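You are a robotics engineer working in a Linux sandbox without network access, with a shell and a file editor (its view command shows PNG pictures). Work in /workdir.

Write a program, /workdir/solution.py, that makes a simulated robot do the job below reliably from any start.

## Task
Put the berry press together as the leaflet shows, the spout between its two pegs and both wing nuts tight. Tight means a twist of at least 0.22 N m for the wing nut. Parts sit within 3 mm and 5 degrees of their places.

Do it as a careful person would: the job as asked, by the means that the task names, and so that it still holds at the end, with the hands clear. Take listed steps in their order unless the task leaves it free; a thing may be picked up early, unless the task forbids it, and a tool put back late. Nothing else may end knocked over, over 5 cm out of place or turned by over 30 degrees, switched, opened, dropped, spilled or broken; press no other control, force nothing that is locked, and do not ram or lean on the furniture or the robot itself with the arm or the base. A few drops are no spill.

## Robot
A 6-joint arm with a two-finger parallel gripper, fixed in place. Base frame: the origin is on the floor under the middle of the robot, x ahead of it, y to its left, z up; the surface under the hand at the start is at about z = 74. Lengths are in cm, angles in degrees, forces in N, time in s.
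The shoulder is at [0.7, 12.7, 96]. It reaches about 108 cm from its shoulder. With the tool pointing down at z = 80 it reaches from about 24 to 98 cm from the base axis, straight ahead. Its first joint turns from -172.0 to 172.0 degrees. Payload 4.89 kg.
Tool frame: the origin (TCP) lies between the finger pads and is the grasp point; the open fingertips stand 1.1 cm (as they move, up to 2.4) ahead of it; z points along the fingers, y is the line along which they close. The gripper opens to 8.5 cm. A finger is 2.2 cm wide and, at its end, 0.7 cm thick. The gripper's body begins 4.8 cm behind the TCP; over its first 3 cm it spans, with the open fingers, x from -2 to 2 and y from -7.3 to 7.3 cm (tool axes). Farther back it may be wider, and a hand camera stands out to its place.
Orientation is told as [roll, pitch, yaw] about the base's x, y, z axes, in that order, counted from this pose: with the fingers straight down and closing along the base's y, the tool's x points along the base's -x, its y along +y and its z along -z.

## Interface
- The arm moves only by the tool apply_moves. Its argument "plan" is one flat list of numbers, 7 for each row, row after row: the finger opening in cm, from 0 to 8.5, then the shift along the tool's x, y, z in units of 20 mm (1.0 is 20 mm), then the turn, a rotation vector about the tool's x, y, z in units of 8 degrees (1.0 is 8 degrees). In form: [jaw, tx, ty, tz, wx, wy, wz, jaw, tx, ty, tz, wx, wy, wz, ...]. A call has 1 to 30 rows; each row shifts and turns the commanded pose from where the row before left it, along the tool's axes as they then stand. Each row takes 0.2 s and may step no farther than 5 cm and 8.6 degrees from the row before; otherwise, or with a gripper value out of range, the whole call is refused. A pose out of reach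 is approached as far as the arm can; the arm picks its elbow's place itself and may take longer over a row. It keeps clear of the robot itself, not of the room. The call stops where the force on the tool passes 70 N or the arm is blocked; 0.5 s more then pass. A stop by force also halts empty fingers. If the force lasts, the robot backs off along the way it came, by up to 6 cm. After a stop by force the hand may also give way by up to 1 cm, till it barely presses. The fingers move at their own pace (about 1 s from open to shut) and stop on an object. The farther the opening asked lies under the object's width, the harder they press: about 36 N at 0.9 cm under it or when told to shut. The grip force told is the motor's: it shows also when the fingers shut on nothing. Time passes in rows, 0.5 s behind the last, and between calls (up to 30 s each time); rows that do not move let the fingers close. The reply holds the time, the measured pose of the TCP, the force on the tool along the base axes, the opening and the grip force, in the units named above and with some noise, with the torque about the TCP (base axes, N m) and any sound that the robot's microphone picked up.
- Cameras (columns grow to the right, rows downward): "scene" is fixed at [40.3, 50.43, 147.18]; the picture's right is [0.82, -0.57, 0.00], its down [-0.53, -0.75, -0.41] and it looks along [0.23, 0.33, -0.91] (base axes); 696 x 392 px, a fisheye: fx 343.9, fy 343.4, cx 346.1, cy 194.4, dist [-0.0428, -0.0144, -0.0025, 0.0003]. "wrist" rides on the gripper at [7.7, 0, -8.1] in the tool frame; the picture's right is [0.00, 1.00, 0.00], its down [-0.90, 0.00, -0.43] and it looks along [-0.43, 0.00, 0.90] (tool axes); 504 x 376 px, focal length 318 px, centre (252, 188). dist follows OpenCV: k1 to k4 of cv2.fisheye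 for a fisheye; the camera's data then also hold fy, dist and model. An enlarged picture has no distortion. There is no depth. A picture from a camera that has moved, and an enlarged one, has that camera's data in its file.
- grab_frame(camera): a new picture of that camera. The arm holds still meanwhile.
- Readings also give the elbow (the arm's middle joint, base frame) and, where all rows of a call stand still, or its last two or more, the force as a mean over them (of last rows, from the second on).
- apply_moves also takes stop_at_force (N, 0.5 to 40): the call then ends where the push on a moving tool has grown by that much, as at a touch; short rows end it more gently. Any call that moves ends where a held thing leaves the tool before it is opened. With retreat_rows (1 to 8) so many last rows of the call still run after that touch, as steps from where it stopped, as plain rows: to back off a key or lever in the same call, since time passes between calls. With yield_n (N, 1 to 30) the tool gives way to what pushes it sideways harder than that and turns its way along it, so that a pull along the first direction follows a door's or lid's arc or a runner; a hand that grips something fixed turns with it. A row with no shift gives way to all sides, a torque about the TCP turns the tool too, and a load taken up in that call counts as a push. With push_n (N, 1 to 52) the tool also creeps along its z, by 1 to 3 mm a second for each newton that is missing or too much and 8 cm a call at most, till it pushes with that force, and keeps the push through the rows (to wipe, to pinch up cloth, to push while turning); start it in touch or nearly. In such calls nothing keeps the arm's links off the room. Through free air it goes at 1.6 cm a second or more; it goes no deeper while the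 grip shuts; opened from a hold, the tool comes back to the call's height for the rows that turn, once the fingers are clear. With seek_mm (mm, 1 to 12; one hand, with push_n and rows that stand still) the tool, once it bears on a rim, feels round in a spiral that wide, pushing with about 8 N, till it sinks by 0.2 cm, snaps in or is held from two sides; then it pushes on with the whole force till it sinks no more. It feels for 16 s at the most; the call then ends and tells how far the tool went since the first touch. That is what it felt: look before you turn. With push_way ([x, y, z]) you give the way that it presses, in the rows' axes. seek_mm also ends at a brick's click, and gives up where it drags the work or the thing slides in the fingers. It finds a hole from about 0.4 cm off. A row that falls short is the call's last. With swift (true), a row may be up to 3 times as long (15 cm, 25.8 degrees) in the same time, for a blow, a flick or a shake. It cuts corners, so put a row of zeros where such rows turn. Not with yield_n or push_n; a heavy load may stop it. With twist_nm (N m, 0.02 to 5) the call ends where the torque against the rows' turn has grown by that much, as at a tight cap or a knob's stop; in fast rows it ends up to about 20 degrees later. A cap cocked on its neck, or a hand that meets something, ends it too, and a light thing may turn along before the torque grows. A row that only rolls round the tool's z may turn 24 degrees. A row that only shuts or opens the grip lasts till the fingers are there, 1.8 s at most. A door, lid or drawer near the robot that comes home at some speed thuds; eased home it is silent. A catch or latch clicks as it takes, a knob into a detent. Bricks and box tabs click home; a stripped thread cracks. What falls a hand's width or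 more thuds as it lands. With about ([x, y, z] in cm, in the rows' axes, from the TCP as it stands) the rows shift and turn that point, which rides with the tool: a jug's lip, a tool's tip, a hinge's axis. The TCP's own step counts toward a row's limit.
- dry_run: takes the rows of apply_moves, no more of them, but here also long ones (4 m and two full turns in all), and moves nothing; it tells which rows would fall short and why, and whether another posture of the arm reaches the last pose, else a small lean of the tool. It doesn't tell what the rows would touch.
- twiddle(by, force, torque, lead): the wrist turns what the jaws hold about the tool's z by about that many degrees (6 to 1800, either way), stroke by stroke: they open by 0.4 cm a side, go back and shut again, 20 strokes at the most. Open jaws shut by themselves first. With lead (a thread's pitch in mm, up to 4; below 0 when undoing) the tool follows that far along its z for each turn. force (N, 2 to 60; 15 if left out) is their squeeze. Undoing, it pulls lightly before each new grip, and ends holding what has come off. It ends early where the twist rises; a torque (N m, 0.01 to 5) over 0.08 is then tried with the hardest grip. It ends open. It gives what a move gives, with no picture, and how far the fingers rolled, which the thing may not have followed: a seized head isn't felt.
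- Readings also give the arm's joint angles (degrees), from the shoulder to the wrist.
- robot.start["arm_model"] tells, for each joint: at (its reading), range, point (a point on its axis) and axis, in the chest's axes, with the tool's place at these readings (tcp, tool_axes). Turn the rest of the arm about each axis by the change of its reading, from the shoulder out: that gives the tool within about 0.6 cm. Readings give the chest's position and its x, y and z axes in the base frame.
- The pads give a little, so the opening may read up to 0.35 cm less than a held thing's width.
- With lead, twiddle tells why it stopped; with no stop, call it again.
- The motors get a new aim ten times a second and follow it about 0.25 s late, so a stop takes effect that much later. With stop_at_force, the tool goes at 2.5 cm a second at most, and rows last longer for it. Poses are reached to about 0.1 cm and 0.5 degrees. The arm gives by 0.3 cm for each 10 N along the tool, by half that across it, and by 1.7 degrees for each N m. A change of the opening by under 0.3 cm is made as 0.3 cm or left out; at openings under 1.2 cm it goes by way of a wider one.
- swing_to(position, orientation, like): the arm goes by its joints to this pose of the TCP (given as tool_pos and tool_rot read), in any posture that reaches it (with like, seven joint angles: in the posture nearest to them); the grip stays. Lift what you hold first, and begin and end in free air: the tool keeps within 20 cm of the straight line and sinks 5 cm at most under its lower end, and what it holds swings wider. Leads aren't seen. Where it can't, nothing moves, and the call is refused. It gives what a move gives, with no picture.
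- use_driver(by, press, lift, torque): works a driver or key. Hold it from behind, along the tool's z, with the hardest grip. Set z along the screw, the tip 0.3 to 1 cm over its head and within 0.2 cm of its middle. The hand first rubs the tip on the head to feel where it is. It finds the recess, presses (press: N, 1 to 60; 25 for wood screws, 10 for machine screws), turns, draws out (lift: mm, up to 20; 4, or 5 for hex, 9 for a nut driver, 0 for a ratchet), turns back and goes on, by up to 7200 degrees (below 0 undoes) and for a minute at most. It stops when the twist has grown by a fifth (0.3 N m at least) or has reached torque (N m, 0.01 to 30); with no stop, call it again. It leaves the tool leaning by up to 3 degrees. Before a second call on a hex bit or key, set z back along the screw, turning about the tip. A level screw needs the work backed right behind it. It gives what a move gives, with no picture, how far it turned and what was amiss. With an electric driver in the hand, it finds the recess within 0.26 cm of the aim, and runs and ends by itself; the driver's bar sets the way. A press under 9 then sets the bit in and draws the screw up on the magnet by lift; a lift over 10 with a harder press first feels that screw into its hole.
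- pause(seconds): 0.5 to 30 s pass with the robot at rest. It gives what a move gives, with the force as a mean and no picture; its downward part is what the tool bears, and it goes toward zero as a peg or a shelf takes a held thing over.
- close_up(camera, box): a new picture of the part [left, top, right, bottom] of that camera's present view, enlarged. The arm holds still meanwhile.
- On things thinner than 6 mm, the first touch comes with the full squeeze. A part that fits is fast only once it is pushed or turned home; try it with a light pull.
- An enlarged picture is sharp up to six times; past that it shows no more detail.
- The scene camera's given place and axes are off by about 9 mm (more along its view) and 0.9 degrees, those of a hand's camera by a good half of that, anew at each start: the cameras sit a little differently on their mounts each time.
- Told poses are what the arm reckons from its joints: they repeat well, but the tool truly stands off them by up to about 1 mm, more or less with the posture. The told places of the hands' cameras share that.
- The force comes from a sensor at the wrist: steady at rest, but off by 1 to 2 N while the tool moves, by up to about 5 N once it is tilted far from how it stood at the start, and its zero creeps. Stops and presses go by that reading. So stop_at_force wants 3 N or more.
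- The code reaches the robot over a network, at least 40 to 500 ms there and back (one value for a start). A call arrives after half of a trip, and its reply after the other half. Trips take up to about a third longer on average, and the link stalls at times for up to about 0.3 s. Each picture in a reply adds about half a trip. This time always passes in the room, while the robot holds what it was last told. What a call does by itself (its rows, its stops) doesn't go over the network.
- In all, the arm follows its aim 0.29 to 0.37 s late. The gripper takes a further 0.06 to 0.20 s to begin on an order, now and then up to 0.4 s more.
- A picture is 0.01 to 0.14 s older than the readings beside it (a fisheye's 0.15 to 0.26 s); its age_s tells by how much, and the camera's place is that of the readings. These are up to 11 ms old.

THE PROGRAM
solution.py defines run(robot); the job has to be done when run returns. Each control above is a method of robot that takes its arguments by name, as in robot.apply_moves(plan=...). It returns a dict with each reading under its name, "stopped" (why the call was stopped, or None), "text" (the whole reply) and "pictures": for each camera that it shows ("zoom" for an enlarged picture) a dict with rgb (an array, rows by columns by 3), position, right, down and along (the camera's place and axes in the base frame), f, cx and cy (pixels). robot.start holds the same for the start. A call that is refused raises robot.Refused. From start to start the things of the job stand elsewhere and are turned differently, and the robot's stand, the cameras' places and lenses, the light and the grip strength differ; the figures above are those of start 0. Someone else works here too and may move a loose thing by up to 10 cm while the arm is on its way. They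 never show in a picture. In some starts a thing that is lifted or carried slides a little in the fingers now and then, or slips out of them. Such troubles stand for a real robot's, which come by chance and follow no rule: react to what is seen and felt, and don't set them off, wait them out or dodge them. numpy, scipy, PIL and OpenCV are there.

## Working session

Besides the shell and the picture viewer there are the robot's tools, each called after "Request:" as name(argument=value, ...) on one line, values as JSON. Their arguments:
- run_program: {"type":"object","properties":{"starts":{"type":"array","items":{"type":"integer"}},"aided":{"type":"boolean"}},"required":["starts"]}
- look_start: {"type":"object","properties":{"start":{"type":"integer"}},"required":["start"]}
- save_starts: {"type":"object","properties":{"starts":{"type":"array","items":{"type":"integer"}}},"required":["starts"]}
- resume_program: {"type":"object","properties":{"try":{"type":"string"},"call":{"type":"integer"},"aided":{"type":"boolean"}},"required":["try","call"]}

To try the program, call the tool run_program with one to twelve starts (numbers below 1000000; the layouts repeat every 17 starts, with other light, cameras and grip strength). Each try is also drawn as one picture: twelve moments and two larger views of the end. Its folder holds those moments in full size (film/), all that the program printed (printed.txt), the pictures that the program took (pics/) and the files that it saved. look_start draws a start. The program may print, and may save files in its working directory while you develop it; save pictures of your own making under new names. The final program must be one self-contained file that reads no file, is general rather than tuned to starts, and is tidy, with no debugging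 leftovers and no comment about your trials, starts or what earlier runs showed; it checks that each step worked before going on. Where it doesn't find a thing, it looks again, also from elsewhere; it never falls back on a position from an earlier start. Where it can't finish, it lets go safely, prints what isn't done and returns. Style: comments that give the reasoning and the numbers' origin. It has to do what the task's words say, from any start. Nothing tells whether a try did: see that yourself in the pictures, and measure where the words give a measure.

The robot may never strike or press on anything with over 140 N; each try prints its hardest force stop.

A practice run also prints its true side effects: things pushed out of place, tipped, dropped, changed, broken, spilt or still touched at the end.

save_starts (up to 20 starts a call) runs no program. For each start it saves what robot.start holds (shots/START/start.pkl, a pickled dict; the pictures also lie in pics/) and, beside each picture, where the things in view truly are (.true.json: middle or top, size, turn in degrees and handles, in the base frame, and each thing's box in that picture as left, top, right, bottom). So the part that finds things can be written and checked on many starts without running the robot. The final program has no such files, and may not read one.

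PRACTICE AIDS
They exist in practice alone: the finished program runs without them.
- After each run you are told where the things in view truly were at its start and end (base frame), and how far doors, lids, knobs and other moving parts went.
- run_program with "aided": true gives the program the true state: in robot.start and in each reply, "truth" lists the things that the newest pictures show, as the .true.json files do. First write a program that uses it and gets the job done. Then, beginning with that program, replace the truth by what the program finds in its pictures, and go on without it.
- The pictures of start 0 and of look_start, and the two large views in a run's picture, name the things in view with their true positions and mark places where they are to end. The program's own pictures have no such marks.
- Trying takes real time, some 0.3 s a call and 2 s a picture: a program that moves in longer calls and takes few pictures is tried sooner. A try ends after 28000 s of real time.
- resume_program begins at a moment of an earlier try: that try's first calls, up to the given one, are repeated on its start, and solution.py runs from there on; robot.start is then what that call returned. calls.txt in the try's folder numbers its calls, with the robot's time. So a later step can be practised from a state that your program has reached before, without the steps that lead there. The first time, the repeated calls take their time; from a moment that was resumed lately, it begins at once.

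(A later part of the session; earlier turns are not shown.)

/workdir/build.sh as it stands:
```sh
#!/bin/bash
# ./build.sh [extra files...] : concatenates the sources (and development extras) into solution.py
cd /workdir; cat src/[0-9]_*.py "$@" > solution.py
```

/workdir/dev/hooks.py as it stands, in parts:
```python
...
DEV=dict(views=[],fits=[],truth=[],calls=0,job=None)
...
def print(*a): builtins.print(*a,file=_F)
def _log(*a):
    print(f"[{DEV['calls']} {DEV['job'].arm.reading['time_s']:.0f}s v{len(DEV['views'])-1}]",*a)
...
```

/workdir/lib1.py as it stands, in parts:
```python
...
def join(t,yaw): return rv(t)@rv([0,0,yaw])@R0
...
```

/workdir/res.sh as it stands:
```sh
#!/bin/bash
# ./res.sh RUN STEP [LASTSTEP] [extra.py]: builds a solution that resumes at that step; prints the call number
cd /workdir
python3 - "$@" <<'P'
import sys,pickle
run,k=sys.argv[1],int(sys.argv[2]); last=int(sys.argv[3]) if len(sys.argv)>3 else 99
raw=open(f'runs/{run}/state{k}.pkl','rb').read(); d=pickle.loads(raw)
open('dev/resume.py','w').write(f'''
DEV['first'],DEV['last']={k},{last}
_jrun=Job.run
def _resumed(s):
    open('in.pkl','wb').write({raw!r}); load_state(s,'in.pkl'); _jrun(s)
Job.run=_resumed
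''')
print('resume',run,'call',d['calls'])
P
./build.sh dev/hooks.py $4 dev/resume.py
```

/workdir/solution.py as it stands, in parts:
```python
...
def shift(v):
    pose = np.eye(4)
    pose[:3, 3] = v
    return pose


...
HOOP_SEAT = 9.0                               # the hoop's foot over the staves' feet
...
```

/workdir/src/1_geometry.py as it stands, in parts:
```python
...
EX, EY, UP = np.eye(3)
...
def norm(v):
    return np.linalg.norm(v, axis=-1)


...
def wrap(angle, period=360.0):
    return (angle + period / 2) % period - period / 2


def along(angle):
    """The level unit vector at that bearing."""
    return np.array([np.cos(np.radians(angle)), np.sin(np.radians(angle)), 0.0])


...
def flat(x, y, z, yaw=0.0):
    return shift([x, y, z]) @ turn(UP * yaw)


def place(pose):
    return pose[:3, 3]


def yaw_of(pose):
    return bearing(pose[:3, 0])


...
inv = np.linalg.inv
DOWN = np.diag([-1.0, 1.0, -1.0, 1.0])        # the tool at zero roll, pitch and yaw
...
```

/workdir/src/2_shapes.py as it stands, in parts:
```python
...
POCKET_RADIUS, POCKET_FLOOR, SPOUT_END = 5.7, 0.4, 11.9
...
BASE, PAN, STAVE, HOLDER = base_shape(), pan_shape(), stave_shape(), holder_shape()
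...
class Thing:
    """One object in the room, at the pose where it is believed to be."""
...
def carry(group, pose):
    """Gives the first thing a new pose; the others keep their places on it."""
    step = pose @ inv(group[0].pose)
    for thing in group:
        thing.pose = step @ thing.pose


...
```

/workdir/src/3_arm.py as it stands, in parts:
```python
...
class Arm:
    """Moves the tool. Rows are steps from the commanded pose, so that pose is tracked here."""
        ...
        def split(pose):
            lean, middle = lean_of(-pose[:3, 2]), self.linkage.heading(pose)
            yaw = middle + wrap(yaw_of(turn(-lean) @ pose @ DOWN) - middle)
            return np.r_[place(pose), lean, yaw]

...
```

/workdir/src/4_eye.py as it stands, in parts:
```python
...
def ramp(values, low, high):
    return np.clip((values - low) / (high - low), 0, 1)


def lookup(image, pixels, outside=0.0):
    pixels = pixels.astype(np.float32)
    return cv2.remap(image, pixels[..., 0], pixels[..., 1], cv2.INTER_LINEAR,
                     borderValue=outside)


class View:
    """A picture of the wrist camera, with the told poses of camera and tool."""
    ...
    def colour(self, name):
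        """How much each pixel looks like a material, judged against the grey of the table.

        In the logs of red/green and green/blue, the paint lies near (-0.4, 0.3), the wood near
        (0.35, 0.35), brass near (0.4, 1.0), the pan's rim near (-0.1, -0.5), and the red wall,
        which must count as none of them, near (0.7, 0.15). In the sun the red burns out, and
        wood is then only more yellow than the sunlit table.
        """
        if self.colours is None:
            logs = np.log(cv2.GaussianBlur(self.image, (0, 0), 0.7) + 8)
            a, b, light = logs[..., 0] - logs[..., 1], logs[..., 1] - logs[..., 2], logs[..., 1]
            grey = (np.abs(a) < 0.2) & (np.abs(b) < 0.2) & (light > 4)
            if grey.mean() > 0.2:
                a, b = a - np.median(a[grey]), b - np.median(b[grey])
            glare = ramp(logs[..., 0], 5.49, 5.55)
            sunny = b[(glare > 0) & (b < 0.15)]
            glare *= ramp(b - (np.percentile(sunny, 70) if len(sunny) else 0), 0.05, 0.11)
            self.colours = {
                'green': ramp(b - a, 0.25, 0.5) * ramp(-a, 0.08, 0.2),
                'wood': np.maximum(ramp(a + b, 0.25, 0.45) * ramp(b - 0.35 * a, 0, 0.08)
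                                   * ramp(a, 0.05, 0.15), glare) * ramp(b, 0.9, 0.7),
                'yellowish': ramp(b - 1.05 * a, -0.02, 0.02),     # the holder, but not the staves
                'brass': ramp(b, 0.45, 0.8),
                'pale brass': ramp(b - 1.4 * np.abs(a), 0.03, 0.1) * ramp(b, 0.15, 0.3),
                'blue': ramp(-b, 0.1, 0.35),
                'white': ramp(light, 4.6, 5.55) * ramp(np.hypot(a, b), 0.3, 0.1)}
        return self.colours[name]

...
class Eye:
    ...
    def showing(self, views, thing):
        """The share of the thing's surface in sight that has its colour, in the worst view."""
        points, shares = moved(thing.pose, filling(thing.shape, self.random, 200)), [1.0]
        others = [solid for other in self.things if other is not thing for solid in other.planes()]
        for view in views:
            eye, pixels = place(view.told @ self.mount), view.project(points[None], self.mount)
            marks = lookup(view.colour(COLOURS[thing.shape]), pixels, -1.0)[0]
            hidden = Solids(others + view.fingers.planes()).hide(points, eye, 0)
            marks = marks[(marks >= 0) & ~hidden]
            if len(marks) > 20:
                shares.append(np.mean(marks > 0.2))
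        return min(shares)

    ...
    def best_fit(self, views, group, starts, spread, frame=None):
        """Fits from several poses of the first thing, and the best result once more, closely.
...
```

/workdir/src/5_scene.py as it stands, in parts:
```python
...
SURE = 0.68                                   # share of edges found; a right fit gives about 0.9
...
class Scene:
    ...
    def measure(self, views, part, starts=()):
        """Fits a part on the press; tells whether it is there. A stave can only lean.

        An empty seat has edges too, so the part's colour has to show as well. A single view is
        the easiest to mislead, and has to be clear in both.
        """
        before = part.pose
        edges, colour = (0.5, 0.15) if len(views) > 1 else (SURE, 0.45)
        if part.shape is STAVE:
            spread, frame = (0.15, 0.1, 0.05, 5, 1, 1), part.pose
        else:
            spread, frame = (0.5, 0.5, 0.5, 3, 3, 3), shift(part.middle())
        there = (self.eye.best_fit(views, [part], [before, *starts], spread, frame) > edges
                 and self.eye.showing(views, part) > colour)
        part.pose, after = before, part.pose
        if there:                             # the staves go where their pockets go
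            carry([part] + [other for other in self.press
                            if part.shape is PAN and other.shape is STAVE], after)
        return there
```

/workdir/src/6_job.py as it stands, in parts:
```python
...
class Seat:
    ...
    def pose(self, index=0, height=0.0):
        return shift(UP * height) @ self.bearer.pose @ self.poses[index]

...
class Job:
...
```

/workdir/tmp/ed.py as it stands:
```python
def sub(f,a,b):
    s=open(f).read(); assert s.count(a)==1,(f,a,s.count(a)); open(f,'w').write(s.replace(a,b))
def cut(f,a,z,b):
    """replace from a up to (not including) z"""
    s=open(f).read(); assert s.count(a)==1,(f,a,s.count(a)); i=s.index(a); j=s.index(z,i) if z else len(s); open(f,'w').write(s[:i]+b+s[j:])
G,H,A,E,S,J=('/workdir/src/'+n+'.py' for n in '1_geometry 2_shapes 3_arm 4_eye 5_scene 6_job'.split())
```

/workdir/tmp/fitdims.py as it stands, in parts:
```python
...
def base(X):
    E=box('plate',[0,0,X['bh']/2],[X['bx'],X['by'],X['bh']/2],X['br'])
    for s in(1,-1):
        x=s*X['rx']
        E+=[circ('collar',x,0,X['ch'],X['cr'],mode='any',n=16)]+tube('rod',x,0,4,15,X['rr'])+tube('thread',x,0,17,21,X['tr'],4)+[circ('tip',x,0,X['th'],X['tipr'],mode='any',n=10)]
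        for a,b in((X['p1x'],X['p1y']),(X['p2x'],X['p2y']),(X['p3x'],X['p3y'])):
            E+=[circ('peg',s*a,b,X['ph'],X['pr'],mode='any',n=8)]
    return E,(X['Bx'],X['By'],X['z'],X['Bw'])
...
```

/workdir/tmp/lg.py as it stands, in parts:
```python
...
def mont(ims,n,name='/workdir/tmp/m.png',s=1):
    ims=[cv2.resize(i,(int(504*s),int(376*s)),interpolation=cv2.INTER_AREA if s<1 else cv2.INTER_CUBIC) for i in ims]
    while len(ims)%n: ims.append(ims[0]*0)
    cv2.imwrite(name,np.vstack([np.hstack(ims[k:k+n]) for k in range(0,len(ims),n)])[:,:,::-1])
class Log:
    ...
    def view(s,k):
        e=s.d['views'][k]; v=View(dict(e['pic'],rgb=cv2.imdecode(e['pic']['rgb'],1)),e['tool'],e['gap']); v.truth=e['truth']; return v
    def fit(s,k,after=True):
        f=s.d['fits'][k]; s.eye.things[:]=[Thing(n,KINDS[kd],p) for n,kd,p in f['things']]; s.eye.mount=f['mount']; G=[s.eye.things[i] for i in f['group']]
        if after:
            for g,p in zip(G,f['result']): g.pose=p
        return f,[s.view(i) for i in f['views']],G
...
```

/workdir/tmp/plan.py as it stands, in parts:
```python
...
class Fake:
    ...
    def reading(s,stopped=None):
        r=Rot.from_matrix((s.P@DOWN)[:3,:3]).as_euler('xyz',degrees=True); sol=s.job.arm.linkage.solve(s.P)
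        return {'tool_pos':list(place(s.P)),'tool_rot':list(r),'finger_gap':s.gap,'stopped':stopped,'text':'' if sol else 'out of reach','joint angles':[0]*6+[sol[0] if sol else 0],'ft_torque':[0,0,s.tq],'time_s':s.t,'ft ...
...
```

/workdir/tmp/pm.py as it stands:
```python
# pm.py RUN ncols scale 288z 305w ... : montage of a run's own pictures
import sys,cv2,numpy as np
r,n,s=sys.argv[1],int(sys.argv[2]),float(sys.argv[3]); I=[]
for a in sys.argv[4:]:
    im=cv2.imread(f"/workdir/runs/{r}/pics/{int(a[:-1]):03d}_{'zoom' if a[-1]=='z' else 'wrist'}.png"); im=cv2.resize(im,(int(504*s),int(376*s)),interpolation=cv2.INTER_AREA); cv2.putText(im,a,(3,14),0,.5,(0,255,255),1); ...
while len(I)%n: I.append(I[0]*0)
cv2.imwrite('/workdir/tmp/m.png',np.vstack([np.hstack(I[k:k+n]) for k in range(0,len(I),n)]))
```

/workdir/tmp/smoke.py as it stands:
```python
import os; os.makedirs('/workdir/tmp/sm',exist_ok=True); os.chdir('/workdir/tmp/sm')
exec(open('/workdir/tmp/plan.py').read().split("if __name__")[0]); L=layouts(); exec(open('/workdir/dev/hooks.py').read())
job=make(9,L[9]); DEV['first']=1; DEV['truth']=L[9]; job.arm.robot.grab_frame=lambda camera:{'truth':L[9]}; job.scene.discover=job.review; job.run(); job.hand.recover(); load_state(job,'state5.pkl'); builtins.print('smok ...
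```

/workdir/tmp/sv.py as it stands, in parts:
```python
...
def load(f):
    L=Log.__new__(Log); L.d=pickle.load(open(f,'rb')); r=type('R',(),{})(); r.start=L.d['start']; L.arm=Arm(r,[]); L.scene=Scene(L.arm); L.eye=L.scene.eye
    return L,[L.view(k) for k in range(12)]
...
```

View /workdir/tmp/m.png

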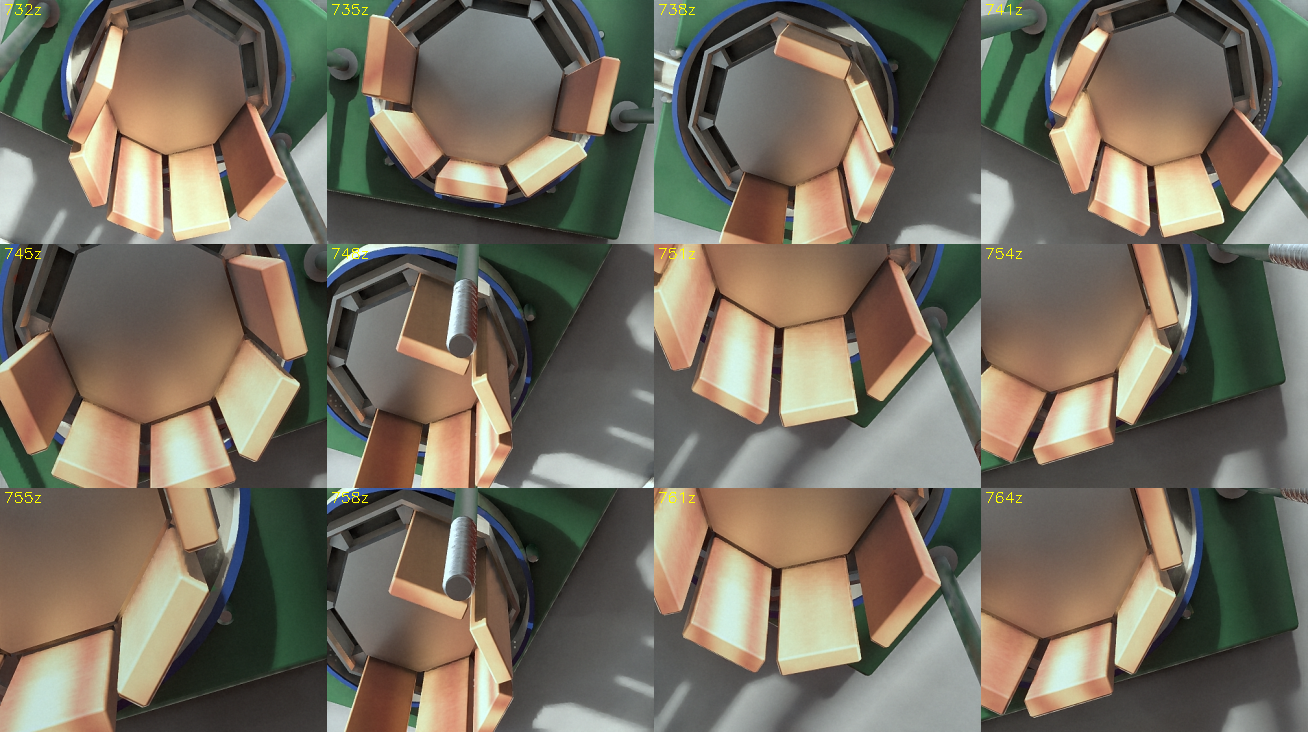

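```bash
cd /workdir/tmp && cat > cw.py <<'E'
from lg import *
import json
def V(run,a):
    f=f"/workdir/runs/{run}/pics/{int(a[:-1]):03d}_{'zoom' if a[-1]=='z' else 'wrist'}.png"
    im=cv2.imread(f)[...,::-1]
    return View(dict(rgb=im,f=318,cx=252,cy=188,right=[1,0,0],down=[0,1,0],along=[0,0,1],position=[0,0,0]),np.eye(4),8.5)
if __name__=='__main__':
    I=[];M=[]
    for a in sys.argv[2:]:
        v=V(sys.argv[1],a); I.append(np.uint8(v.image)); M.append(np.uint8(np.dstack([v.colour('wood')]*3)*255))
        logs=np.log(cv2.GaussianBlur(v.image,(0,0),.7)+8); A,B,l=logs[...,0]-logs[...,1],logs[...,1]-logs[...,2],logs[...,1]; g=(abs(A)<.2)&(abs(B)<.2)&(l>4)
        print(a,'grey',g.mean().round(2),np.median(A[g]).round(3),np.median(B[g]).round(3),[ (v.image[y,x],A[y,x].round(2),B[y,x].round(2)) for x,y in((250,200),)])
    mont(I+M,len(I),s=.6)
E
python3 cw.py 093_start179 758z 761z 764z 755z
```

```text
758z grey 0.54 0.009 0.026 [(array([120.,  89.,  70.], dtype=float32), np.float32(0.28), np.float32(0.22))]
761z grey 0.51 -0.031 0.016 [(array([207., 210., 171.], dtype=float32), np.float32(-0.01), np.float32(0.2))]
764z grey 0.49 0.037 0.039 [(array([211., 205., 160.], dtype=float32), np.float32(0.02), np.float32(0.23))]
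755z grey 0.33 0.06 0.114 [(array([195., 188., 148.], dtype=float32), np.float32(0.03), np.float32(0.23))]
```

View /workdir/tmp/m.png

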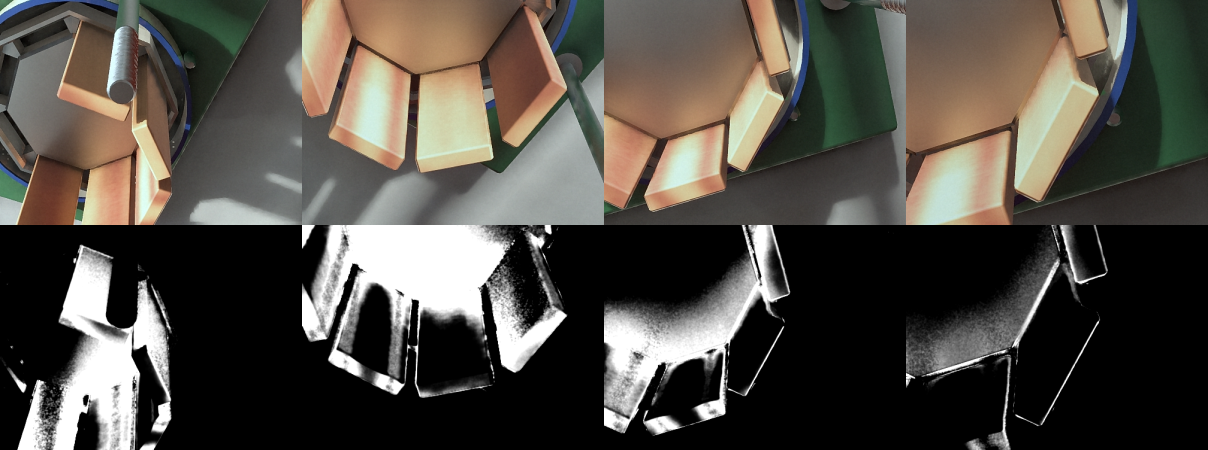

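```bash
cd /workdir && ls runs/093_start318/pics | grep -c png; L=$(ls runs/093_start318/pics | grep png | sort -n | sed -n 110,121p | sed 's/_zoom.png/z/; s/_wrist.png/w/'); echo $L; python3 tmp/pm.py 093_start318 4 0.65 $L; awk '$4=="close_up"||$4=="grab_frame"{ if ($1-p>8) printf "%d(+%d) ", $1, $1-p; p=$1}' runs/093_start318/calls.txt
```

```text
242
1010z 1013z 1056z 1059z 1062z 1113z 1116z 1119z 1168z 1171z 1174z 1177z
78(+12) 93(+11) 119(+12) 143(+12) 168(+11) 190(+9) 220(+16) 241(+10) 264(+12) 292(+16) 330(+11) 343(+12) 393(+44) 453(+54) 515(+56) 574(+53) 634(+54) 691(+51) 747(+50) 804(+42) 848(+38) 901(+47) 944(+37) 992(+42) 1048(+50) 1102(+48) 1158(+41) 1214(+50) 1270(+50) 1324(+48) 1376(+46) 1432(+50) 1481(+43) 1541(+45) 1590(+43) 1643(+47) 1695(+46) 1757(+56) 1802(+39) 1850(+42) 1909(+44) 1957(+42) 2012(+49) 2063(+45) 2112(+43) 2165(+47) 2223(+52) 2287(+49) 2315(+14) 2328(+12) 2348(+14) 2376(+13) 2388(+11) 2415(+13) 2428(+12) 2509(+75) 2537(+14) 2550(+12) 2635(+79) 2722(+81) 
```

View /workdir/tmp/m.png

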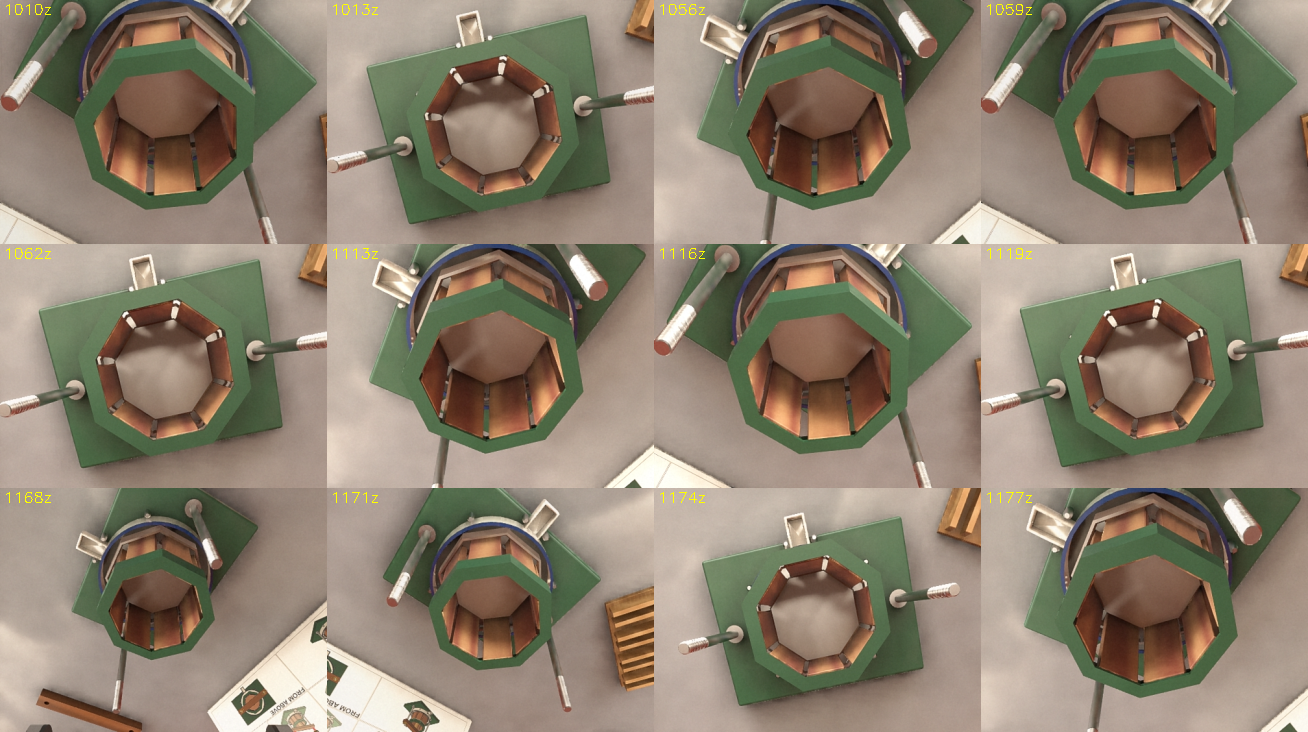

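```bash
cd /workdir/tmp && cat > sh1.py <<'E'
# showing() for staves that are there and for empty seats, from debug logs
from lg import *
from multiprocessing import Pool
def one(run):
    L=Log(run); there={1:[],3:[]}; empty={1:[],3:[]}; other=[]
    for k,f in enumerate(L.d['fits']):
        kind=f['things'][f['group'][0]][1]
        if tuple(f['spread'])==(0.5,0.5,0.5,3,3,3) and kind in('press ram','press beam'):
            f,V,G=L.fit(k); other.append(L.eye.showing(V,G[0]))
        if tuple(f['spread'])!=(0.15,0.1,0.05,5,1,1): continue
        f,V,G=L.fit(k); T=L.eye.things; pan=[t for t in T if t.shape is PAN][0]
        on=[t for t in T if t.shape is STAVE and norm((place(t.pose)-place(pan.pose))[:2])<7]
        if len(on)==8 and k%3: continue
        there[len(V)].append(L.eye.showing(V,G[0]))
        if len(on)==8: continue
        for a in range(0,360,45):
            P=pan.pose@flat(*(along(a)*POCKET_RADIUS+UP*POCKET_FLOOR),a+90)
            if all(norm(place(P-t.pose))>2 for t in on) and norm(place(P-G[0].pose))<5:
                s=L.eye.showing(V,Thing('s',STAVE,P))
                if s<1: empty[len(V)].append(s)
    r=lambda v,f:' '.join('%.2f'%x for x in sorted(v,reverse=f)[:3])
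    return run,'there1',r(there[1],0),'| there3',r(there[3],0),'| ram/beam',r(other,0),'| empty1',r(empty[1],1),'| empty3',r(empty[3],1)
if __name__=='__main__':
    R=[f.split('/')[-2] for p in sys.argv[1:] for f in sorted(glob.glob(f'/workdir/runs/{p}/log.pkl'))]
    with Pool(2) as P:
        for o in P.imap(one,R): print(*o,flush=True)
E
export OMP_NUM_THREADS=1; python3 sh1.py '091_*'; python3 sv.py | grep -E "ram|beam|holder"; python3 - <<'E'
from cw import *
for a in '758z 761z 764z 755z 741z'.split():
    v=V('093_start179',a); R=cv2.GaussianBlur(v.image,(0,0),.7)[...,0]
    print(a,np.percentile(R,[80,90,95,99,99.9]))
v=V('093_start179','761z'); print(v.image[150:280:16,250].astype(int).tolist(), v.image[200,70:170:12].astype(int).tolist())
E
```

```text
091_start129 there1 0.64 0.72 0.77 | there3 0.51 0.52 0.72 | ram/beam 0.96 0.97 0.98 | empty1 0.72 0.64 0.28 | empty3 
091_start143 there1 0.66 0.73 0.85 | there3 0.46 0.72 0.73 | ram/beam 0.93 0.96 0.96 | empty1 0.64 0.35 0.10 | empty3 
091_start161 there1 0.52 0.60 0.79 | there3 0.70 0.70 0.71 | ram/beam 0.91 0.96 0.96 | empty1 0.17 0.15 0.09 | empty3 
091_start166 there1 0.55 0.79 0.90 | there3 0.59 0.60 0.61 | ram/beam 0.96 0.98 0.99 | empty1 0.35 0.35 0.07 | empty3 
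091_start168 there1 0.47 0.57 0.66 | there3 0.49 0.60 0.62 | ram/beam 0.94 0.96 0.98 | empty1 0.29 0.28 0.09 | empty3 
091_start177 there1 0.69 0.72 0.78 | there3 0.32 0.63 0.68 | ram/beam 0.93 0.94 0.95 | empty1 0.22 0.15 0.12 | empty3 
091_start179 there1  | there3  | ram/beam  | empty1  | empty3 
091_start192 there1 0.84 0.91 0.96 | there3 0.43 0.69 0.76 | ram/beam 0.93 0.97 0.97 | empty1 0.94 0.26 0.11 | empty3 
091_start193 there1 0.74 0.77 0.82 | there3 0.47 0.67 0.73 | ram/beam 0.90 0.96 0.97 | empty1 0.20 0.19 0.14 | empty3 
091_start200 there1 0.60 0.78 0.89 | there3 0.67 0.71 0.72 | ram/beam 0.92 0.95 0.96 | empty1 0.24 0.22 0.08 | empty3 
press ram median true 0.83 129:0.56/0.45 24:0.71/0.43 179:0.68/0.39 34:0.75/0.44 15:0.80/0.47 126:0.79/0.46
press beam median true 0.90 179:0.82/0.67 15:0.78/0.58 13:0.71/0.48 193:0.80/0.57 192:0.90/0.62 2:0.87/0.58
stave holder median true 0.73 8:0.68/0.40 49:0.73/0.44 13:0.63/0.33 11:0.72/0.41 108:0.65/0.33 24:0.67/0.35
758z [135.08 197.23 221.82 224.88 230.89]
761z [207.25 209.33 210.19 211.84 216.12]
764z [164.43 209.6  211.33 213.22 216.28]
755z [193.99 196.33 197.15 198.48 200.61]
741z [195.68 233.27 235.34 237.49 242.41]
[[207, 183, 143], [212, 204, 163], [208, 206, 166], [211, 214, 174], [207, 211, 174], [206, 213, 175], [206, 217, 180], [210, 203, 159], [223, 202, 166]] [[209, 173, 146], [207, 180, 155], [208, 221, 190], [211, 240, 226], [211, 239, 227], [209, 230, 212], [209, 206, 176], [211, 164, 140], [210, 185, 154]]
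```

```bash
cd /workdir/tmp && python3 - <<'E'
from ed import *
sub(E,'''        which must count as none of them, near (0.7, 0.15). In the sun the red burns out, and
        wood is then only more yellow than the sunlit table.
''','''        which must count as none of them, near (0.7, 0.15). In the sun the red burns out, at a
        level that the camera's white balance sets, and wood is then only more yellow than the
        sunlit table.
''')
sub(E,'''            glare = ramp(logs[..., 0], 5.49, 5.55)
            sunny = b[(glare > 0) & (b < 0.15)]
            glare *= ramp(b - (np.percentile(sunny, 70) if len(sunny) else 0), 0.05, 0.11)
            self.colours = {
''','''            burnt = ramp(logs[..., 0] - max(np.percentile(logs[..., 0], 99.8), 5.25), -0.08, -0.03)
            sunny = b[(burnt > 0) & (b < 0.15)]
            glare = burnt * ramp(b - (np.percentile(sunny, 70) if len(sunny) else 0), 0.05, 0.11)
            self.colours = {
                'burnt out': burnt,
''')
sub(E,'''        """The share of the thing's surface in sight that has its colour, in the worst view."""
''','''        """The share of the thing's surface in sight that has its colour, in the worst view.
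        Where the picture is burnt out, the lack of that colour tells nothing."""
''')
sub(E,'''            marks = marks[(marks >= 0) & ~hidden]
''','''            hidden |= (marks <= 0.2) & (lookup(view.colour('burnt out'), pixels)[0] > 0.5)
            marks = marks[(marks >= 0) & ~hidden]
''')
E
export OMP_NUM_THREADS=1; python3 sh1.py '091_*' '083_start11[4-8]'; python3 sv.py | grep -E "ram|beam|holder"; sed -i "s/np.dstack(\[v.colour('wood')\]\*3)/np.dstack([v.colour('wood'),v.colour('wood'),v.colour('burnt out')])/" cw.py; python3 cw.py 093_start179 758z 761z 764z 755z
```

```text
091_start129 there1 0.72 0.81 0.92 | there3 0.72 0.72 0.83 | ram/beam 0.96 0.97 0.98 | empty1 0.76 0.64 0.28 | empty3 
091_start143 there1 0.66 0.74 0.92 | there3 0.46 0.72 0.73 | ram/beam 0.93 0.96 0.96 | empty1 0.64 0.35 0.10 | empty3 
091_start161 there1 0.52 0.60 0.79 | there3 0.70 0.70 0.71 | ram/beam 0.91 0.96 0.96 | empty1 0.17 0.15 0.10 | empty3 
091_start166 there1 0.55 0.79 0.90 | there3 0.59 0.60 0.61 | ram/beam 0.96 0.98 0.99 | empty1 0.35 0.35 0.07 | empty3 
091_start168 there1 0.47 0.58 0.68 | there3 0.49 0.60 0.62 | ram/beam 0.94 0.96 0.98 | empty1 0.29 0.28 0.09 | empty3 
091_start177 there1 0.69 0.72 0.78 | there3 0.32 0.63 0.68 | ram/beam 0.93 0.94 0.95 | empty1 0.22 0.15 0.12 | empty3 
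091_start179 there1  | there3  | ram/beam  | empty1  | empty3 
091_start192 there1 0.84 0.91 0.97 | there3 0.43 0.69 0.76 | ram/beam 0.93 0.97 0.98 | empty1 0.94 0.26 0.11 | empty3 
091_start193 there1 0.74 0.77 0.82 | there3 0.47 0.67 0.73 | ram/beam 0.90 0.96 0.97 | empty1 0.20 0.19 0.15 | empty3 
091_start200 there1 0.61 0.78 0.89 | there3 0.67 0.71 0.73 | ram/beam 0.92 0.95 0.96 | empty1 0.24 0.22 0.08 | empty3 
083_start114 there1 0.69 0.72 0.75 | there3 0.66 0.76 0.76 | ram/beam 0.93 0.96 0.97 | empty1 0.18 0.18 0.12 | empty3 
083_start115 there1 0.58 0.67 0.82 | there3 0.14 0.41 0.56 | ram/beam 0.88 0.94 0.97 | empty1 0.21 0.21 0.05 | empty3 
083_start116 there1 0.59 0.60 0.70 | there3 0.45 0.67 0.68 | ram/beam 0.93 0.97 0.99 | empty1 0.42 0.38 0.07 | empty3 
083_start117 there1 0.57 0.66 0.70 | there3 0.71 0.75 0.76 | ram/beam 0.94 0.95 0.97 | empty1 0.23 0.20 0.13 | empty3 
083_start118 there1 0.52 0.55 0.69 | there3 0.31 0.44 0.64 | ram/beam 0.60 0.93 0.97 | empty1 0.13 0.12 0.08 | empty3 
press ram median true 0.83 129:0.56/0.45 34:0.75/0.44 15:0.80/0.47 126:0.79/0.46 13:0.78/0.45 116:0.79/0.45
press beam median true 0.90 179:0.82/0.67 15:0.78/0.58 13:0.71/0.48 193:0.80/0.57 192:0.90/0.62 2:0.87/0.58
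stave holder median true 0.73 49:0.73/0.55 8:0.68/0.40 13:0.63/0.33 11:0.72/0.41 24:0.67/0.35 108:0.65/0.33
758z grey 0.54 0.009 0.026 [(array([120.,  89.,  70.], dtype=float32), np.float32(0.28), np.float32(0.22))]
761z grey 0.51 -0.031 0.016 [(array([207., 210., 171.], dtype=float32), np.float32(-0.01), np.float32(0.2))]
764z grey 0.49 0.037 0.039 [(array([211., 205., 160.], dtype=float32), np.float32(0.02), np.float32(0.23))]
755z grey 0.33 0.06 0.114 [(array([195., 188., 148.], dtype=float32), np.float32(0.03), np.float32(0.23))]
```

View /workdir/tmp/m.png

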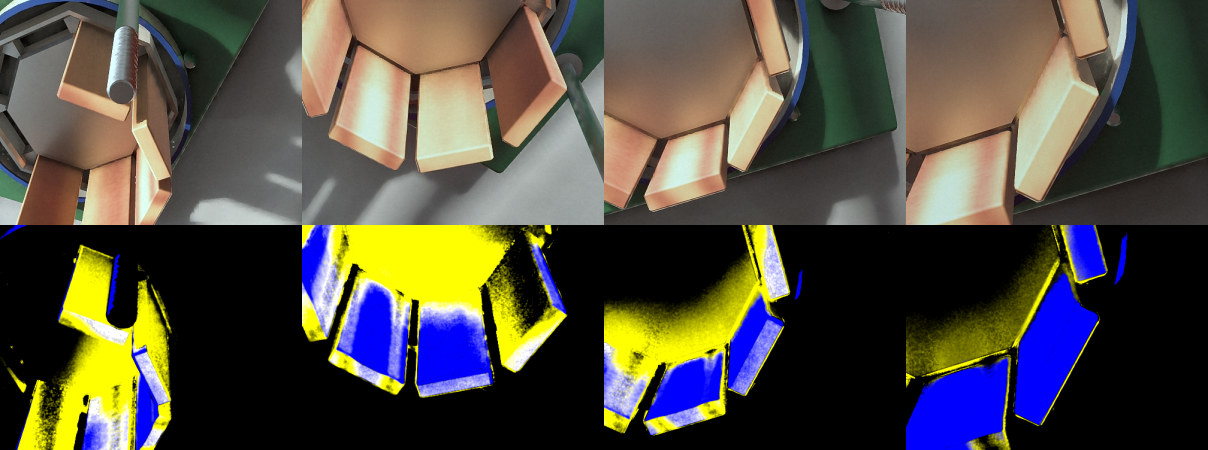

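```bash
cd /workdir/tmp && cat > sh2.py <<'E'
from lg import *
from multiprocessing import Pool
def one(run):
    L=Log(run); there=[]; empty=[]; done=set()
    for k,f in enumerate(L.d['fits']):
        if len(f['views'])!=3 or tuple(f['spread'])!=(0.45,0.45,0.15,0,0,1.5) or f['views'][0] in done or len(done)>5: continue
        f,V,G=L.fit(k,False); T=L.eye.things; pan=[t for t in T if t.shape is PAN][0]; base=G[0]
        if base.shape is not BASE or norm(place(pan.pose-base.pose)[:2])>.5: continue
        on=[t for t in T if t.shape is STAVE and norm((place(t.pose)-place(pan.pose))[:2])<7]
        if not 2<=len(on)<8: continue
        done.add(f['views'][0]); carry([base,pan]+on,f['result'][0])
        for a in range(0,360,45):
            P=pan.pose@flat(*(along(a)*POCKET_RADIUS+UP*POCKET_FLOOR),a+90)
            d=[norm(place(P-t.pose)) for t in on]
            if min(d)>5: continue
            s=on[np.argmin(d)] if min(d)<2 else Thing('s',STAVE,P)
            e=L.eye.best_fit(V,[s],[s.pose],(0.15,0.1,0.05,5,1,1),s.pose)
            (there if min(d)<2 else empty).append((round(float(e),2),round(float(L.eye.showing(V,s)),2)))
    return run,sorted(there)[:2],sorted(there,key=lambda x:x[1])[:2],sorted(empty)[-3:]
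if __name__=='__main__':
    R=[f.split('/')[-2] for p in sys.argv[1:] for f in sorted(glob.glob(f'/workdir/runs/{p}/log.pkl'))]
    with Pool(2) as P:
        for o in P.imap(one,R):
            if o[1]: print(*o,flush=True)
E
OMP_NUM_THREADS=1 python3 sh2.py '07[29]_*' '08[13]_*' '091_*'
```

```text
072_start20 [(0.83, 0.77), (0.87, 0.7)] [(0.87, 0.7), (0.83, 0.77)] [(0.28, 0.0), (0.29, 0.0), (0.37, 0.0)]
072_start31 [(0.82, 0.87), (0.84, 0.79)] [(0.86, 0.78), (0.9, 0.79)] [(0.35, 0.0), (0.45, 0.0), (0.47, 0.0)]
079_start48 [(0.8, 0.69), (0.89, 0.73)] [(0.8, 0.69), (0.89, 0.73)] [(0.32, 0.05), (0.32, 0.05), (0.42, 0.04)]
081_start103 [(0.75, 0.75), (0.83, 0.56)] [(0.83, 0.56), (0.84, 0.73)] [(0.06, 0.0), (0.18, 0.01), (0.36, 1.0)]
081_start109 [(0.7, 0.86), (0.74, 0.9)] [(0.79, 0.59), (0.82, 0.71)] [(0.25, 0.02), (0.44, 0.01)]
083_start118 [(0.76, 0.96), (0.77, 0.81)] [(0.89, 0.65), (0.85, 0.68)] [(0.23, 0.0), (0.39, 0.0)]
083_start121 [(0.76, 0.44), (0.79, 0.56)] [(0.76, 0.44), (0.79, 0.56)] [(0.04, 0.0), (0.17, 0.0), (0.36, 1.0)]
083_start123 [(0.74, 0.83), (0.77, 0.84)] [(0.82, 0.65), (0.81, 0.65)] [(0.21, 0.0), (0.38, 0.02)]
091_start168 [(0.85, 0.95), (0.86, 0.59)] [(0.88, 0.47), (0.86, 0.59)] [(0.06, 0.0), (0.2, 0.0), (0.36, 1.0)]
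```

```bash
cd /workdir/tmp && python3 - <<'E'
from ed import *
sub(S,'''        An empty seat has edges too, so the part's colour has to show as well. A single view is
        the easiest to mislead, and has to be clear in both.
''','''        An empty seat has edges too, which pass for up to half of the part's, or more in a single
        view. Where they leave doubt, the part's colour has to show as well.
''')
sub(S,'''        edges, colour = (0.5, 0.15) if len(views) > 1 else (SURE, 0.45)
''','')
sub(S,'''        there = (self.eye.best_fit(views, [part], [before, *starts], spread, frame) > edges
                 and self.eye.showing(views, part) > colour)
''','''        support = self.eye.best_fit(views, [part], [before, *starts], spread, frame)
        if len(views) == 1:
            there = support > SURE and self.eye.showing(views, part) > 0.45
        else:
            there = support > SURE or support > 0.5 and self.eye.showing(views, part) > 0.15
''')
E
cd .. && cat hs.sh; cat > dev/short.py <<'E'

DEV['last']=11
_fh=Job.fit_hoop
def fit_hoop(s):
    DEV['hoops']=DEV.get('hoops',0)+1
    if DEV['hoops']<=2: _fh(s)
Job.fit_hoop=fit_hoop
E
./build.sh dev/hooks.py dev/short.py && OMP_NUM_THREADS=1 python3 tmp/smoke.py; awk 'length>100' src/*.py
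```

```text
#!/bin/bash
for d in "$@"; do echo -n "$d: "; awk '/STEP 11 /,/STEP 12 /' /workdir/runs/$d/dev.txt | grep -oE "TRUE.*hoop\([^)]*\)|press_down|spread|Setback.*|CRASH.*|force \[[^]]*\]" | sed -E 's/TRUE.*hoop//; s/press_down/P/; s/spread/S/' | tr '\n' ' '; echo; done
smoke ok 5448
```

Request:
run_program(starts=[179,318], aided=true)

```text
start 179: the program ran to its end; ended at 1424 s after 668 calls; force stops 0; side effects: none; picture: runs/094_start179/film.png
truly, at the start (base frame, cm): juice pan middle [83.8, -57.9, 75.4], turned 176.0 degrees; press stave middle [57.9, 6.4, 80.3], turned 7.0 degrees; press stave middle [58.5, 1.4, 80.3], turned 7.0 degrees; press stave middle [59.2, -3.5, 80.3], turned 7.0 degrees; press stave middle [59.9, -8.5, 80.3], turned 7.0 degrees; press stave middle [64.6, 7.3, 80.3], turned 7.0 degrees; press stave middle [65.3, 2.3, 80.3], turned 7.0 degrees; press stave middle [65.9, -2.6, 80.3], turned 7.0 degrees; press stave middle [66.6, -7.6, 80.3], turned 7.0 degrees; basket hoop middle [95.7, -2.6, 75.1], turned -160.0 degrees; press ram middle [79.9, 18.0, 80.0], turned -123.0 degrees; press beam middle [54.1, -63.9, 75.1], turned -109.0 degrees; stave holder middle [62.2, -0.6, 75.4], turned -83.0 degrees
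truly, at the end (base frame, cm): juice pan middle [72.7, -28.5, 78.0], turned -89.0 degrees; press stave middle [68.8, -28.6, 82.5], turned 90.0 degrees; press stave middle [70.4, -24.4, 82.5], turned 45.0 degrees; press stave middle [78.5, -32.4, 82.5], turned -134.0 degrees; press stave middle [74.3, -22.8, 82.5], turned -179.0 degrees; press stave middle [70.5, -32.5, 82.5], turned -45.0 degrees; press stave middle [78.4, -24.3, 82.5], turned 135.0 degrees; press stave middle [80.2, -28.4, 82.5], turned -90.0 degrees; press stave middle [74.6, -34.1, 82.5], turned -180.0 degrees; basket hoop middle [74.6, -28.4, 87.2], turned 0.0 degrees; press ram middle [79.9, 18.0, 80.0], turned -123.0 degrees; press beam middle [54.1, -63.9, 75.1], turned -109.0 degrees; berry press base middle [74.5, -28.5, 84.8], turned -90.0 degrees; leaflet middle [109.9, -39.9, 87.3], turned -91.0 degrees

start 318: the program ran to its end; ended at 743 s after 408 calls; force stops 0; side effects: none; picture: runs/094_start318/film.png
truly, at the start (base frame, cm): juice pan middle [79.0, -38.5, 75.4], turned -93.0 degrees; press stave middle [57.8, 23.0, 80.3], turned -30.0 degrees; press stave middle [55.3, 18.7, 80.3], turned -30.0 degrees; press stave middle [52.8, 14.3, 80.3], turned -30.0 degrees; press stave middle [50.4, 10.0, 80.3], turned -30.0 degrees; press stave middle [63.7, 19.7, 80.3], turned -30.0 degrees; press stave middle [61.2, 15.3, 80.3], turned -30.0 degrees; press stave middle [58.8, 11.0, 80.3], turned -30.0 degrees; press stave middle [56.3, 6.6, 80.3], turned -30.0 degrees; basket hoop middle [81.4, 14.3, 75.1], turned 21.0 degrees; press ram middle [81.7, 33.3, 80.0], turned -5.0 degrees; press beam middle [67.7, -51.4, 75.1], turned -2.0 degrees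; wing nut middle [43.9, -54.4, 75.2], turned -75.0 degrees; wing nut middle [68.6, -62.4, 75.2], turned -77.0 degrees; stave holder middle [57.0, 14.8, 75.4], turned -120.0 degrees; berry press base middle [64.5, -13.5, 84.8], turned -90.0 degrees
truly, at the end (base frame, cm): juice pan middle [62.7, -13.5, 78.0], turned -90.0 degrees; press stave middle [58.8, -13.4, 82.5], turned 89.0 degrees; press stave middle [60.5, -9.5, 82.5], turned -136.0 degrees; press stave middle [68.5, -17.6, 82.5], turned -136.0 degrees; press stave middle [64.5, -7.8, 82.5], turned 179.0 degrees; press stave middle [60.5, -17.5, 82.5], turned 134.0 degrees; press stave middle [68.5, -9.5, 82.5], turned 134.0 degrees; press stave middle [70.2, -13.5, 82.5], turned -91.0 degrees; press stave middle [64.5, -19.2, 82.5], turned 180.0 degrees; basket hoop middle [64.5, -13.5, 87.2], turned -46.0 degrees; press ram middle [81.7, 33.3, 80.0], turned -5.0 degrees; press beam middle [67.7, -51.4, 75.1], turned -2.0 degrees; wing nut middle [68.6, -62.4, 75.2], turned -77.0 degrees; berry press base middle [64.5, -13.5, 84.8], turned -90.0 degrees; leaflet middle [101.9, -17.9, 87.3], turned -92.0 degrees
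```

```bash
cd /workdir && ./hs.sh 094_start179 094_start318; grep Setback runs/094_start179/dev.txt; sed -n 632,643p runs/093_start318/calls.txt | tr '\n' ';'; cp runs/094_start318/state12.pkl runs/093_start318/state11.pkl; cat > dev/short2.py <<'E'

_fh=Job.fit_hoop
def fit_hoop(s):
    DEV['hoops']=DEV.get('hoops',0)+1
    if DEV['hoops']==1: s.arm.aim=s.arm.pose; _fh(s)
Job.fit_hoop=fit_hoop
_g=Arm.grip
def grip(s,o):
    _g(s,o)
    if o==8.35: _log('   SP',s.gap,s.reading['grasp_force'],s.reading['ft_force'],np.round(place(inv(DEV['job'].scene.base.pose)@s.pose),2),round(wrap(yaw_of(s.pose@DOWN)-yaw_of(DEV['job'].scene.base.pose)+90)))
Arm.grip=grip
E
./res.sh 093_start318 11 11 dev/short2.py
```

```text
094_start179: Setback: the hoop slipped out of the fingers. (-0.70,0.43,0.56 w1 t5) (-0.72,0.54,0.67 w1 t5) P S (-0.11,0.12,0.07 w0 t1) (-0.11,0.12,0.07 w0 t1) 
094_start318: (0.38,0.01,0.09 w-1 t0) S (-0.02,-0.02,0.10 w-1 t0) (-0.02,-0.02,0.10 w-1 t0) 
Setback: the fingers missed the pan.
Setback: the stave slipped out of the fingers.
Setback: the hoop slipped out of the fingers.
632 1145.8 s apply_moves;633 1147.5 s apply_moves;634 1147.8 s close_up;635 1148.2 s dry_run;636 1153.6 s apply_moves;637 1153.8 s close_up;638 1154.2 s dry_run;639 1157.7 s apply_moves;640 1158.0 s close_up;641 1160.3 s dry_run;642 1162.2 s apply_moves;643 1164.5 s apply_moves;cp: cannot stat 'runs/094_start318/state12.pkl': No such file or directory
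Traceback (most recent call last):
  File "<stdin>", line 3, in <module>
FileNotFoundError: [Errno 2] No such file or directory: 'runs/093_start318/state11.pkl'
```

Request:
resume_program(try="093_start318", call=640, aided=true)

```text
start 318: the program ran to its end; ended at 2527 s after 2473 calls; force stops 0; side effects: none; picture: runs/095_start318/film.png
truly, at the start (base frame, cm): juice pan middle [79.0, -38.5, 75.4], turned -93.0 degrees; press stave middle [57.8, 23.0, 80.3], turned -30.0 degrees; press stave middle [55.3, 18.7, 80.3], turned -30.0 degrees; press stave middle [52.8, 14.3, 80.3], turned -30.0 degrees; press stave middle [50.4, 10.0, 80.3], turned -30.0 degrees; press stave middle [63.7, 19.7, 80.3], turned -30.0 degrees; press stave middle [61.2, 15.3, 80.3], turned -30.0 degrees; press stave middle [58.8, 11.0, 80.3], turned -30.0 degrees; press stave middle [56.3, 6.6, 80.3], turned -30.0 degrees; basket hoop middle [81.4, 14.3, 75.1], turned 21.0 degrees; press ram middle [81.7, 33.3, 80.0], turned -5.0 degrees; press beam middle [67.7, -51.4, 75.1], turned -2.0 degrees; wing nut middle [43.9, -54.4, 75.2], turned -75.0 degrees; wing nut middle [68.6, -62.4, 75.2], turned -77.0 degrees; stave holder middle [57.0, 14.8, 75.4], turned -120.0 degrees; berry press base middle [64.5, -13.5, 84.8], turned -90.0 degrees
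truly, at the end (base frame, cm): juice pan middle [62.7, -13.6, 78.0], turned -90.0 degrees; press stave middle [58.8, -13.5, 82.5], turned 89.0 degrees; press stave middle [60.5, -9.5, 82.5], turned -136.0 degrees; press stave middle [68.6, -17.6, 82.5], turned -136.0 degrees; press stave middle [64.4, -7.8, 82.5], turned -180.0 degrees; press stave middle [68.5, -9.5, 82.5], turned 134.0 degrees; press stave middle [70.2, -13.6, 82.5], turned -91.0 degrees; press stave middle [64.5, -19.2, 82.5], turned 179.0 degrees; basket hoop middle [64.6, -13.5, 87.2], turned -45.0 degrees; press ram middle [81.7, 33.3, 80.0], turned -5.0 degrees; press beam middle [67.7, -51.4, 75.1], turned -2.0 degrees; wing nut middle [43.9, -54.4, 75.2], turned -75.0 degrees; wing nut middle [68.6, -62.4, 75.2], turned -77.0 degrees
```

```bash
cd /workdir/tmp && python3 - <<'E'
from lg import *
d=pickle.load(open('/workdir/runs/094_start318/state11.pkl','rb'))
T=d['things']; i=[k for k,t in enumerate(T) if t[0]=='hoop'][0]; pan=[t for t in T if t[0]=='pan'][0]
T[i]=(T[i][0],T[i][1],pan[2]@shift(UP*(POCKET_FLOOR+HOOP_SEAT))); d['press'].append(i)
pickle.dump(d,open('/workdir/runs/093_start318/state11.pkl','wb'))
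E
cd .. && ./res.sh 093_start318 11 11 dev/short2.py && python3 -c "import ast;ast.parse(open('solution.py').read())" && echo built
```

```text
resume 093_start318 call 321
built
```

Request:
resume_program(try="093_start318", call=640, aided=true)

```text
start 318: the program ran to its end; ended at 1372 s after 128 calls; force stops 0; side effects: none; picture: runs/096_start318/film.png
truly, at the start (base frame, cm): juice pan middle [79.0, -38.5, 75.4], turned -93.0 degrees; press stave middle [57.8, 23.0, 80.3], turned -30.0 degrees; press stave middle [55.3, 18.7, 80.3], turned -30.0 degrees; press stave middle [52.8, 14.3, 80.3], turned -30.0 degrees; press stave middle [50.4, 10.0, 80.3], turned -30.0 degrees; press stave middle [63.7, 19.7, 80.3], turned -30.0 degrees; press stave middle [61.2, 15.3, 80.3], turned -30.0 degrees; press stave middle [58.8, 11.0, 80.3], turned -30.0 degrees; press stave middle [56.3, 6.6, 80.3], turned -30.0 degrees; basket hoop middle [81.4, 14.3, 75.1], turned 21.0 degrees; press ram middle [81.7, 33.3, 80.0], turned -5.0 degrees; press beam middle [67.7, -51.4, 75.1], turned -2.0 degrees; wing nut middle [43.9, -54.4, 75.2], turned -75.0 degrees; wing nut middle [68.6, -62.4, 75.2], turned -77.0 degrees; stave holder middle [57.0, 14.8, 75.4], turned -120.0 degrees; berry press base middle [64.5, -13.5, 84.8], turned -90.0 degrees
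truly, at the end (base frame, cm): juice pan middle [62.7, -13.6, 78.0], turned -90.0 degrees; press stave middle [58.8, -13.5, 82.5], turned 89.0 degrees; press stave middle [60.5, -9.5, 82.5], turned -136.0 degrees; press stave middle [68.5, -17.5, 82.5], turned -136.0 degrees; press stave middle [64.4, -7.8, 82.5], turned -180.0 degrees; press stave middle [60.5, -17.6, 82.5], turned 134.0 degrees; press stave middle [68.5, -9.5, 82.5], turned 134.0 degrees; press stave middle [70.2, -13.6, 82.5], turned -91.0 degrees; press stave middle [64.5, -19.3, 82.5], turned 179.0 degrees; basket hoop middle [64.6, -13.5, 87.2], turned -46.0 degrees; press ram middle [81.7, 33.3, 80.0], turned -5.0 degrees; press beam middle [67.7, -51.4, 75.1], turned -2.0 degrees; wing nut middle [68.6, -62.4, 75.2], turned -77.0 degrees; berry press base middle [64.5, -13.5, 84.8], turned -90.0 degrees; leaflet middle [101.9, -17.9, 87.3], turned -92.0 degrees
```

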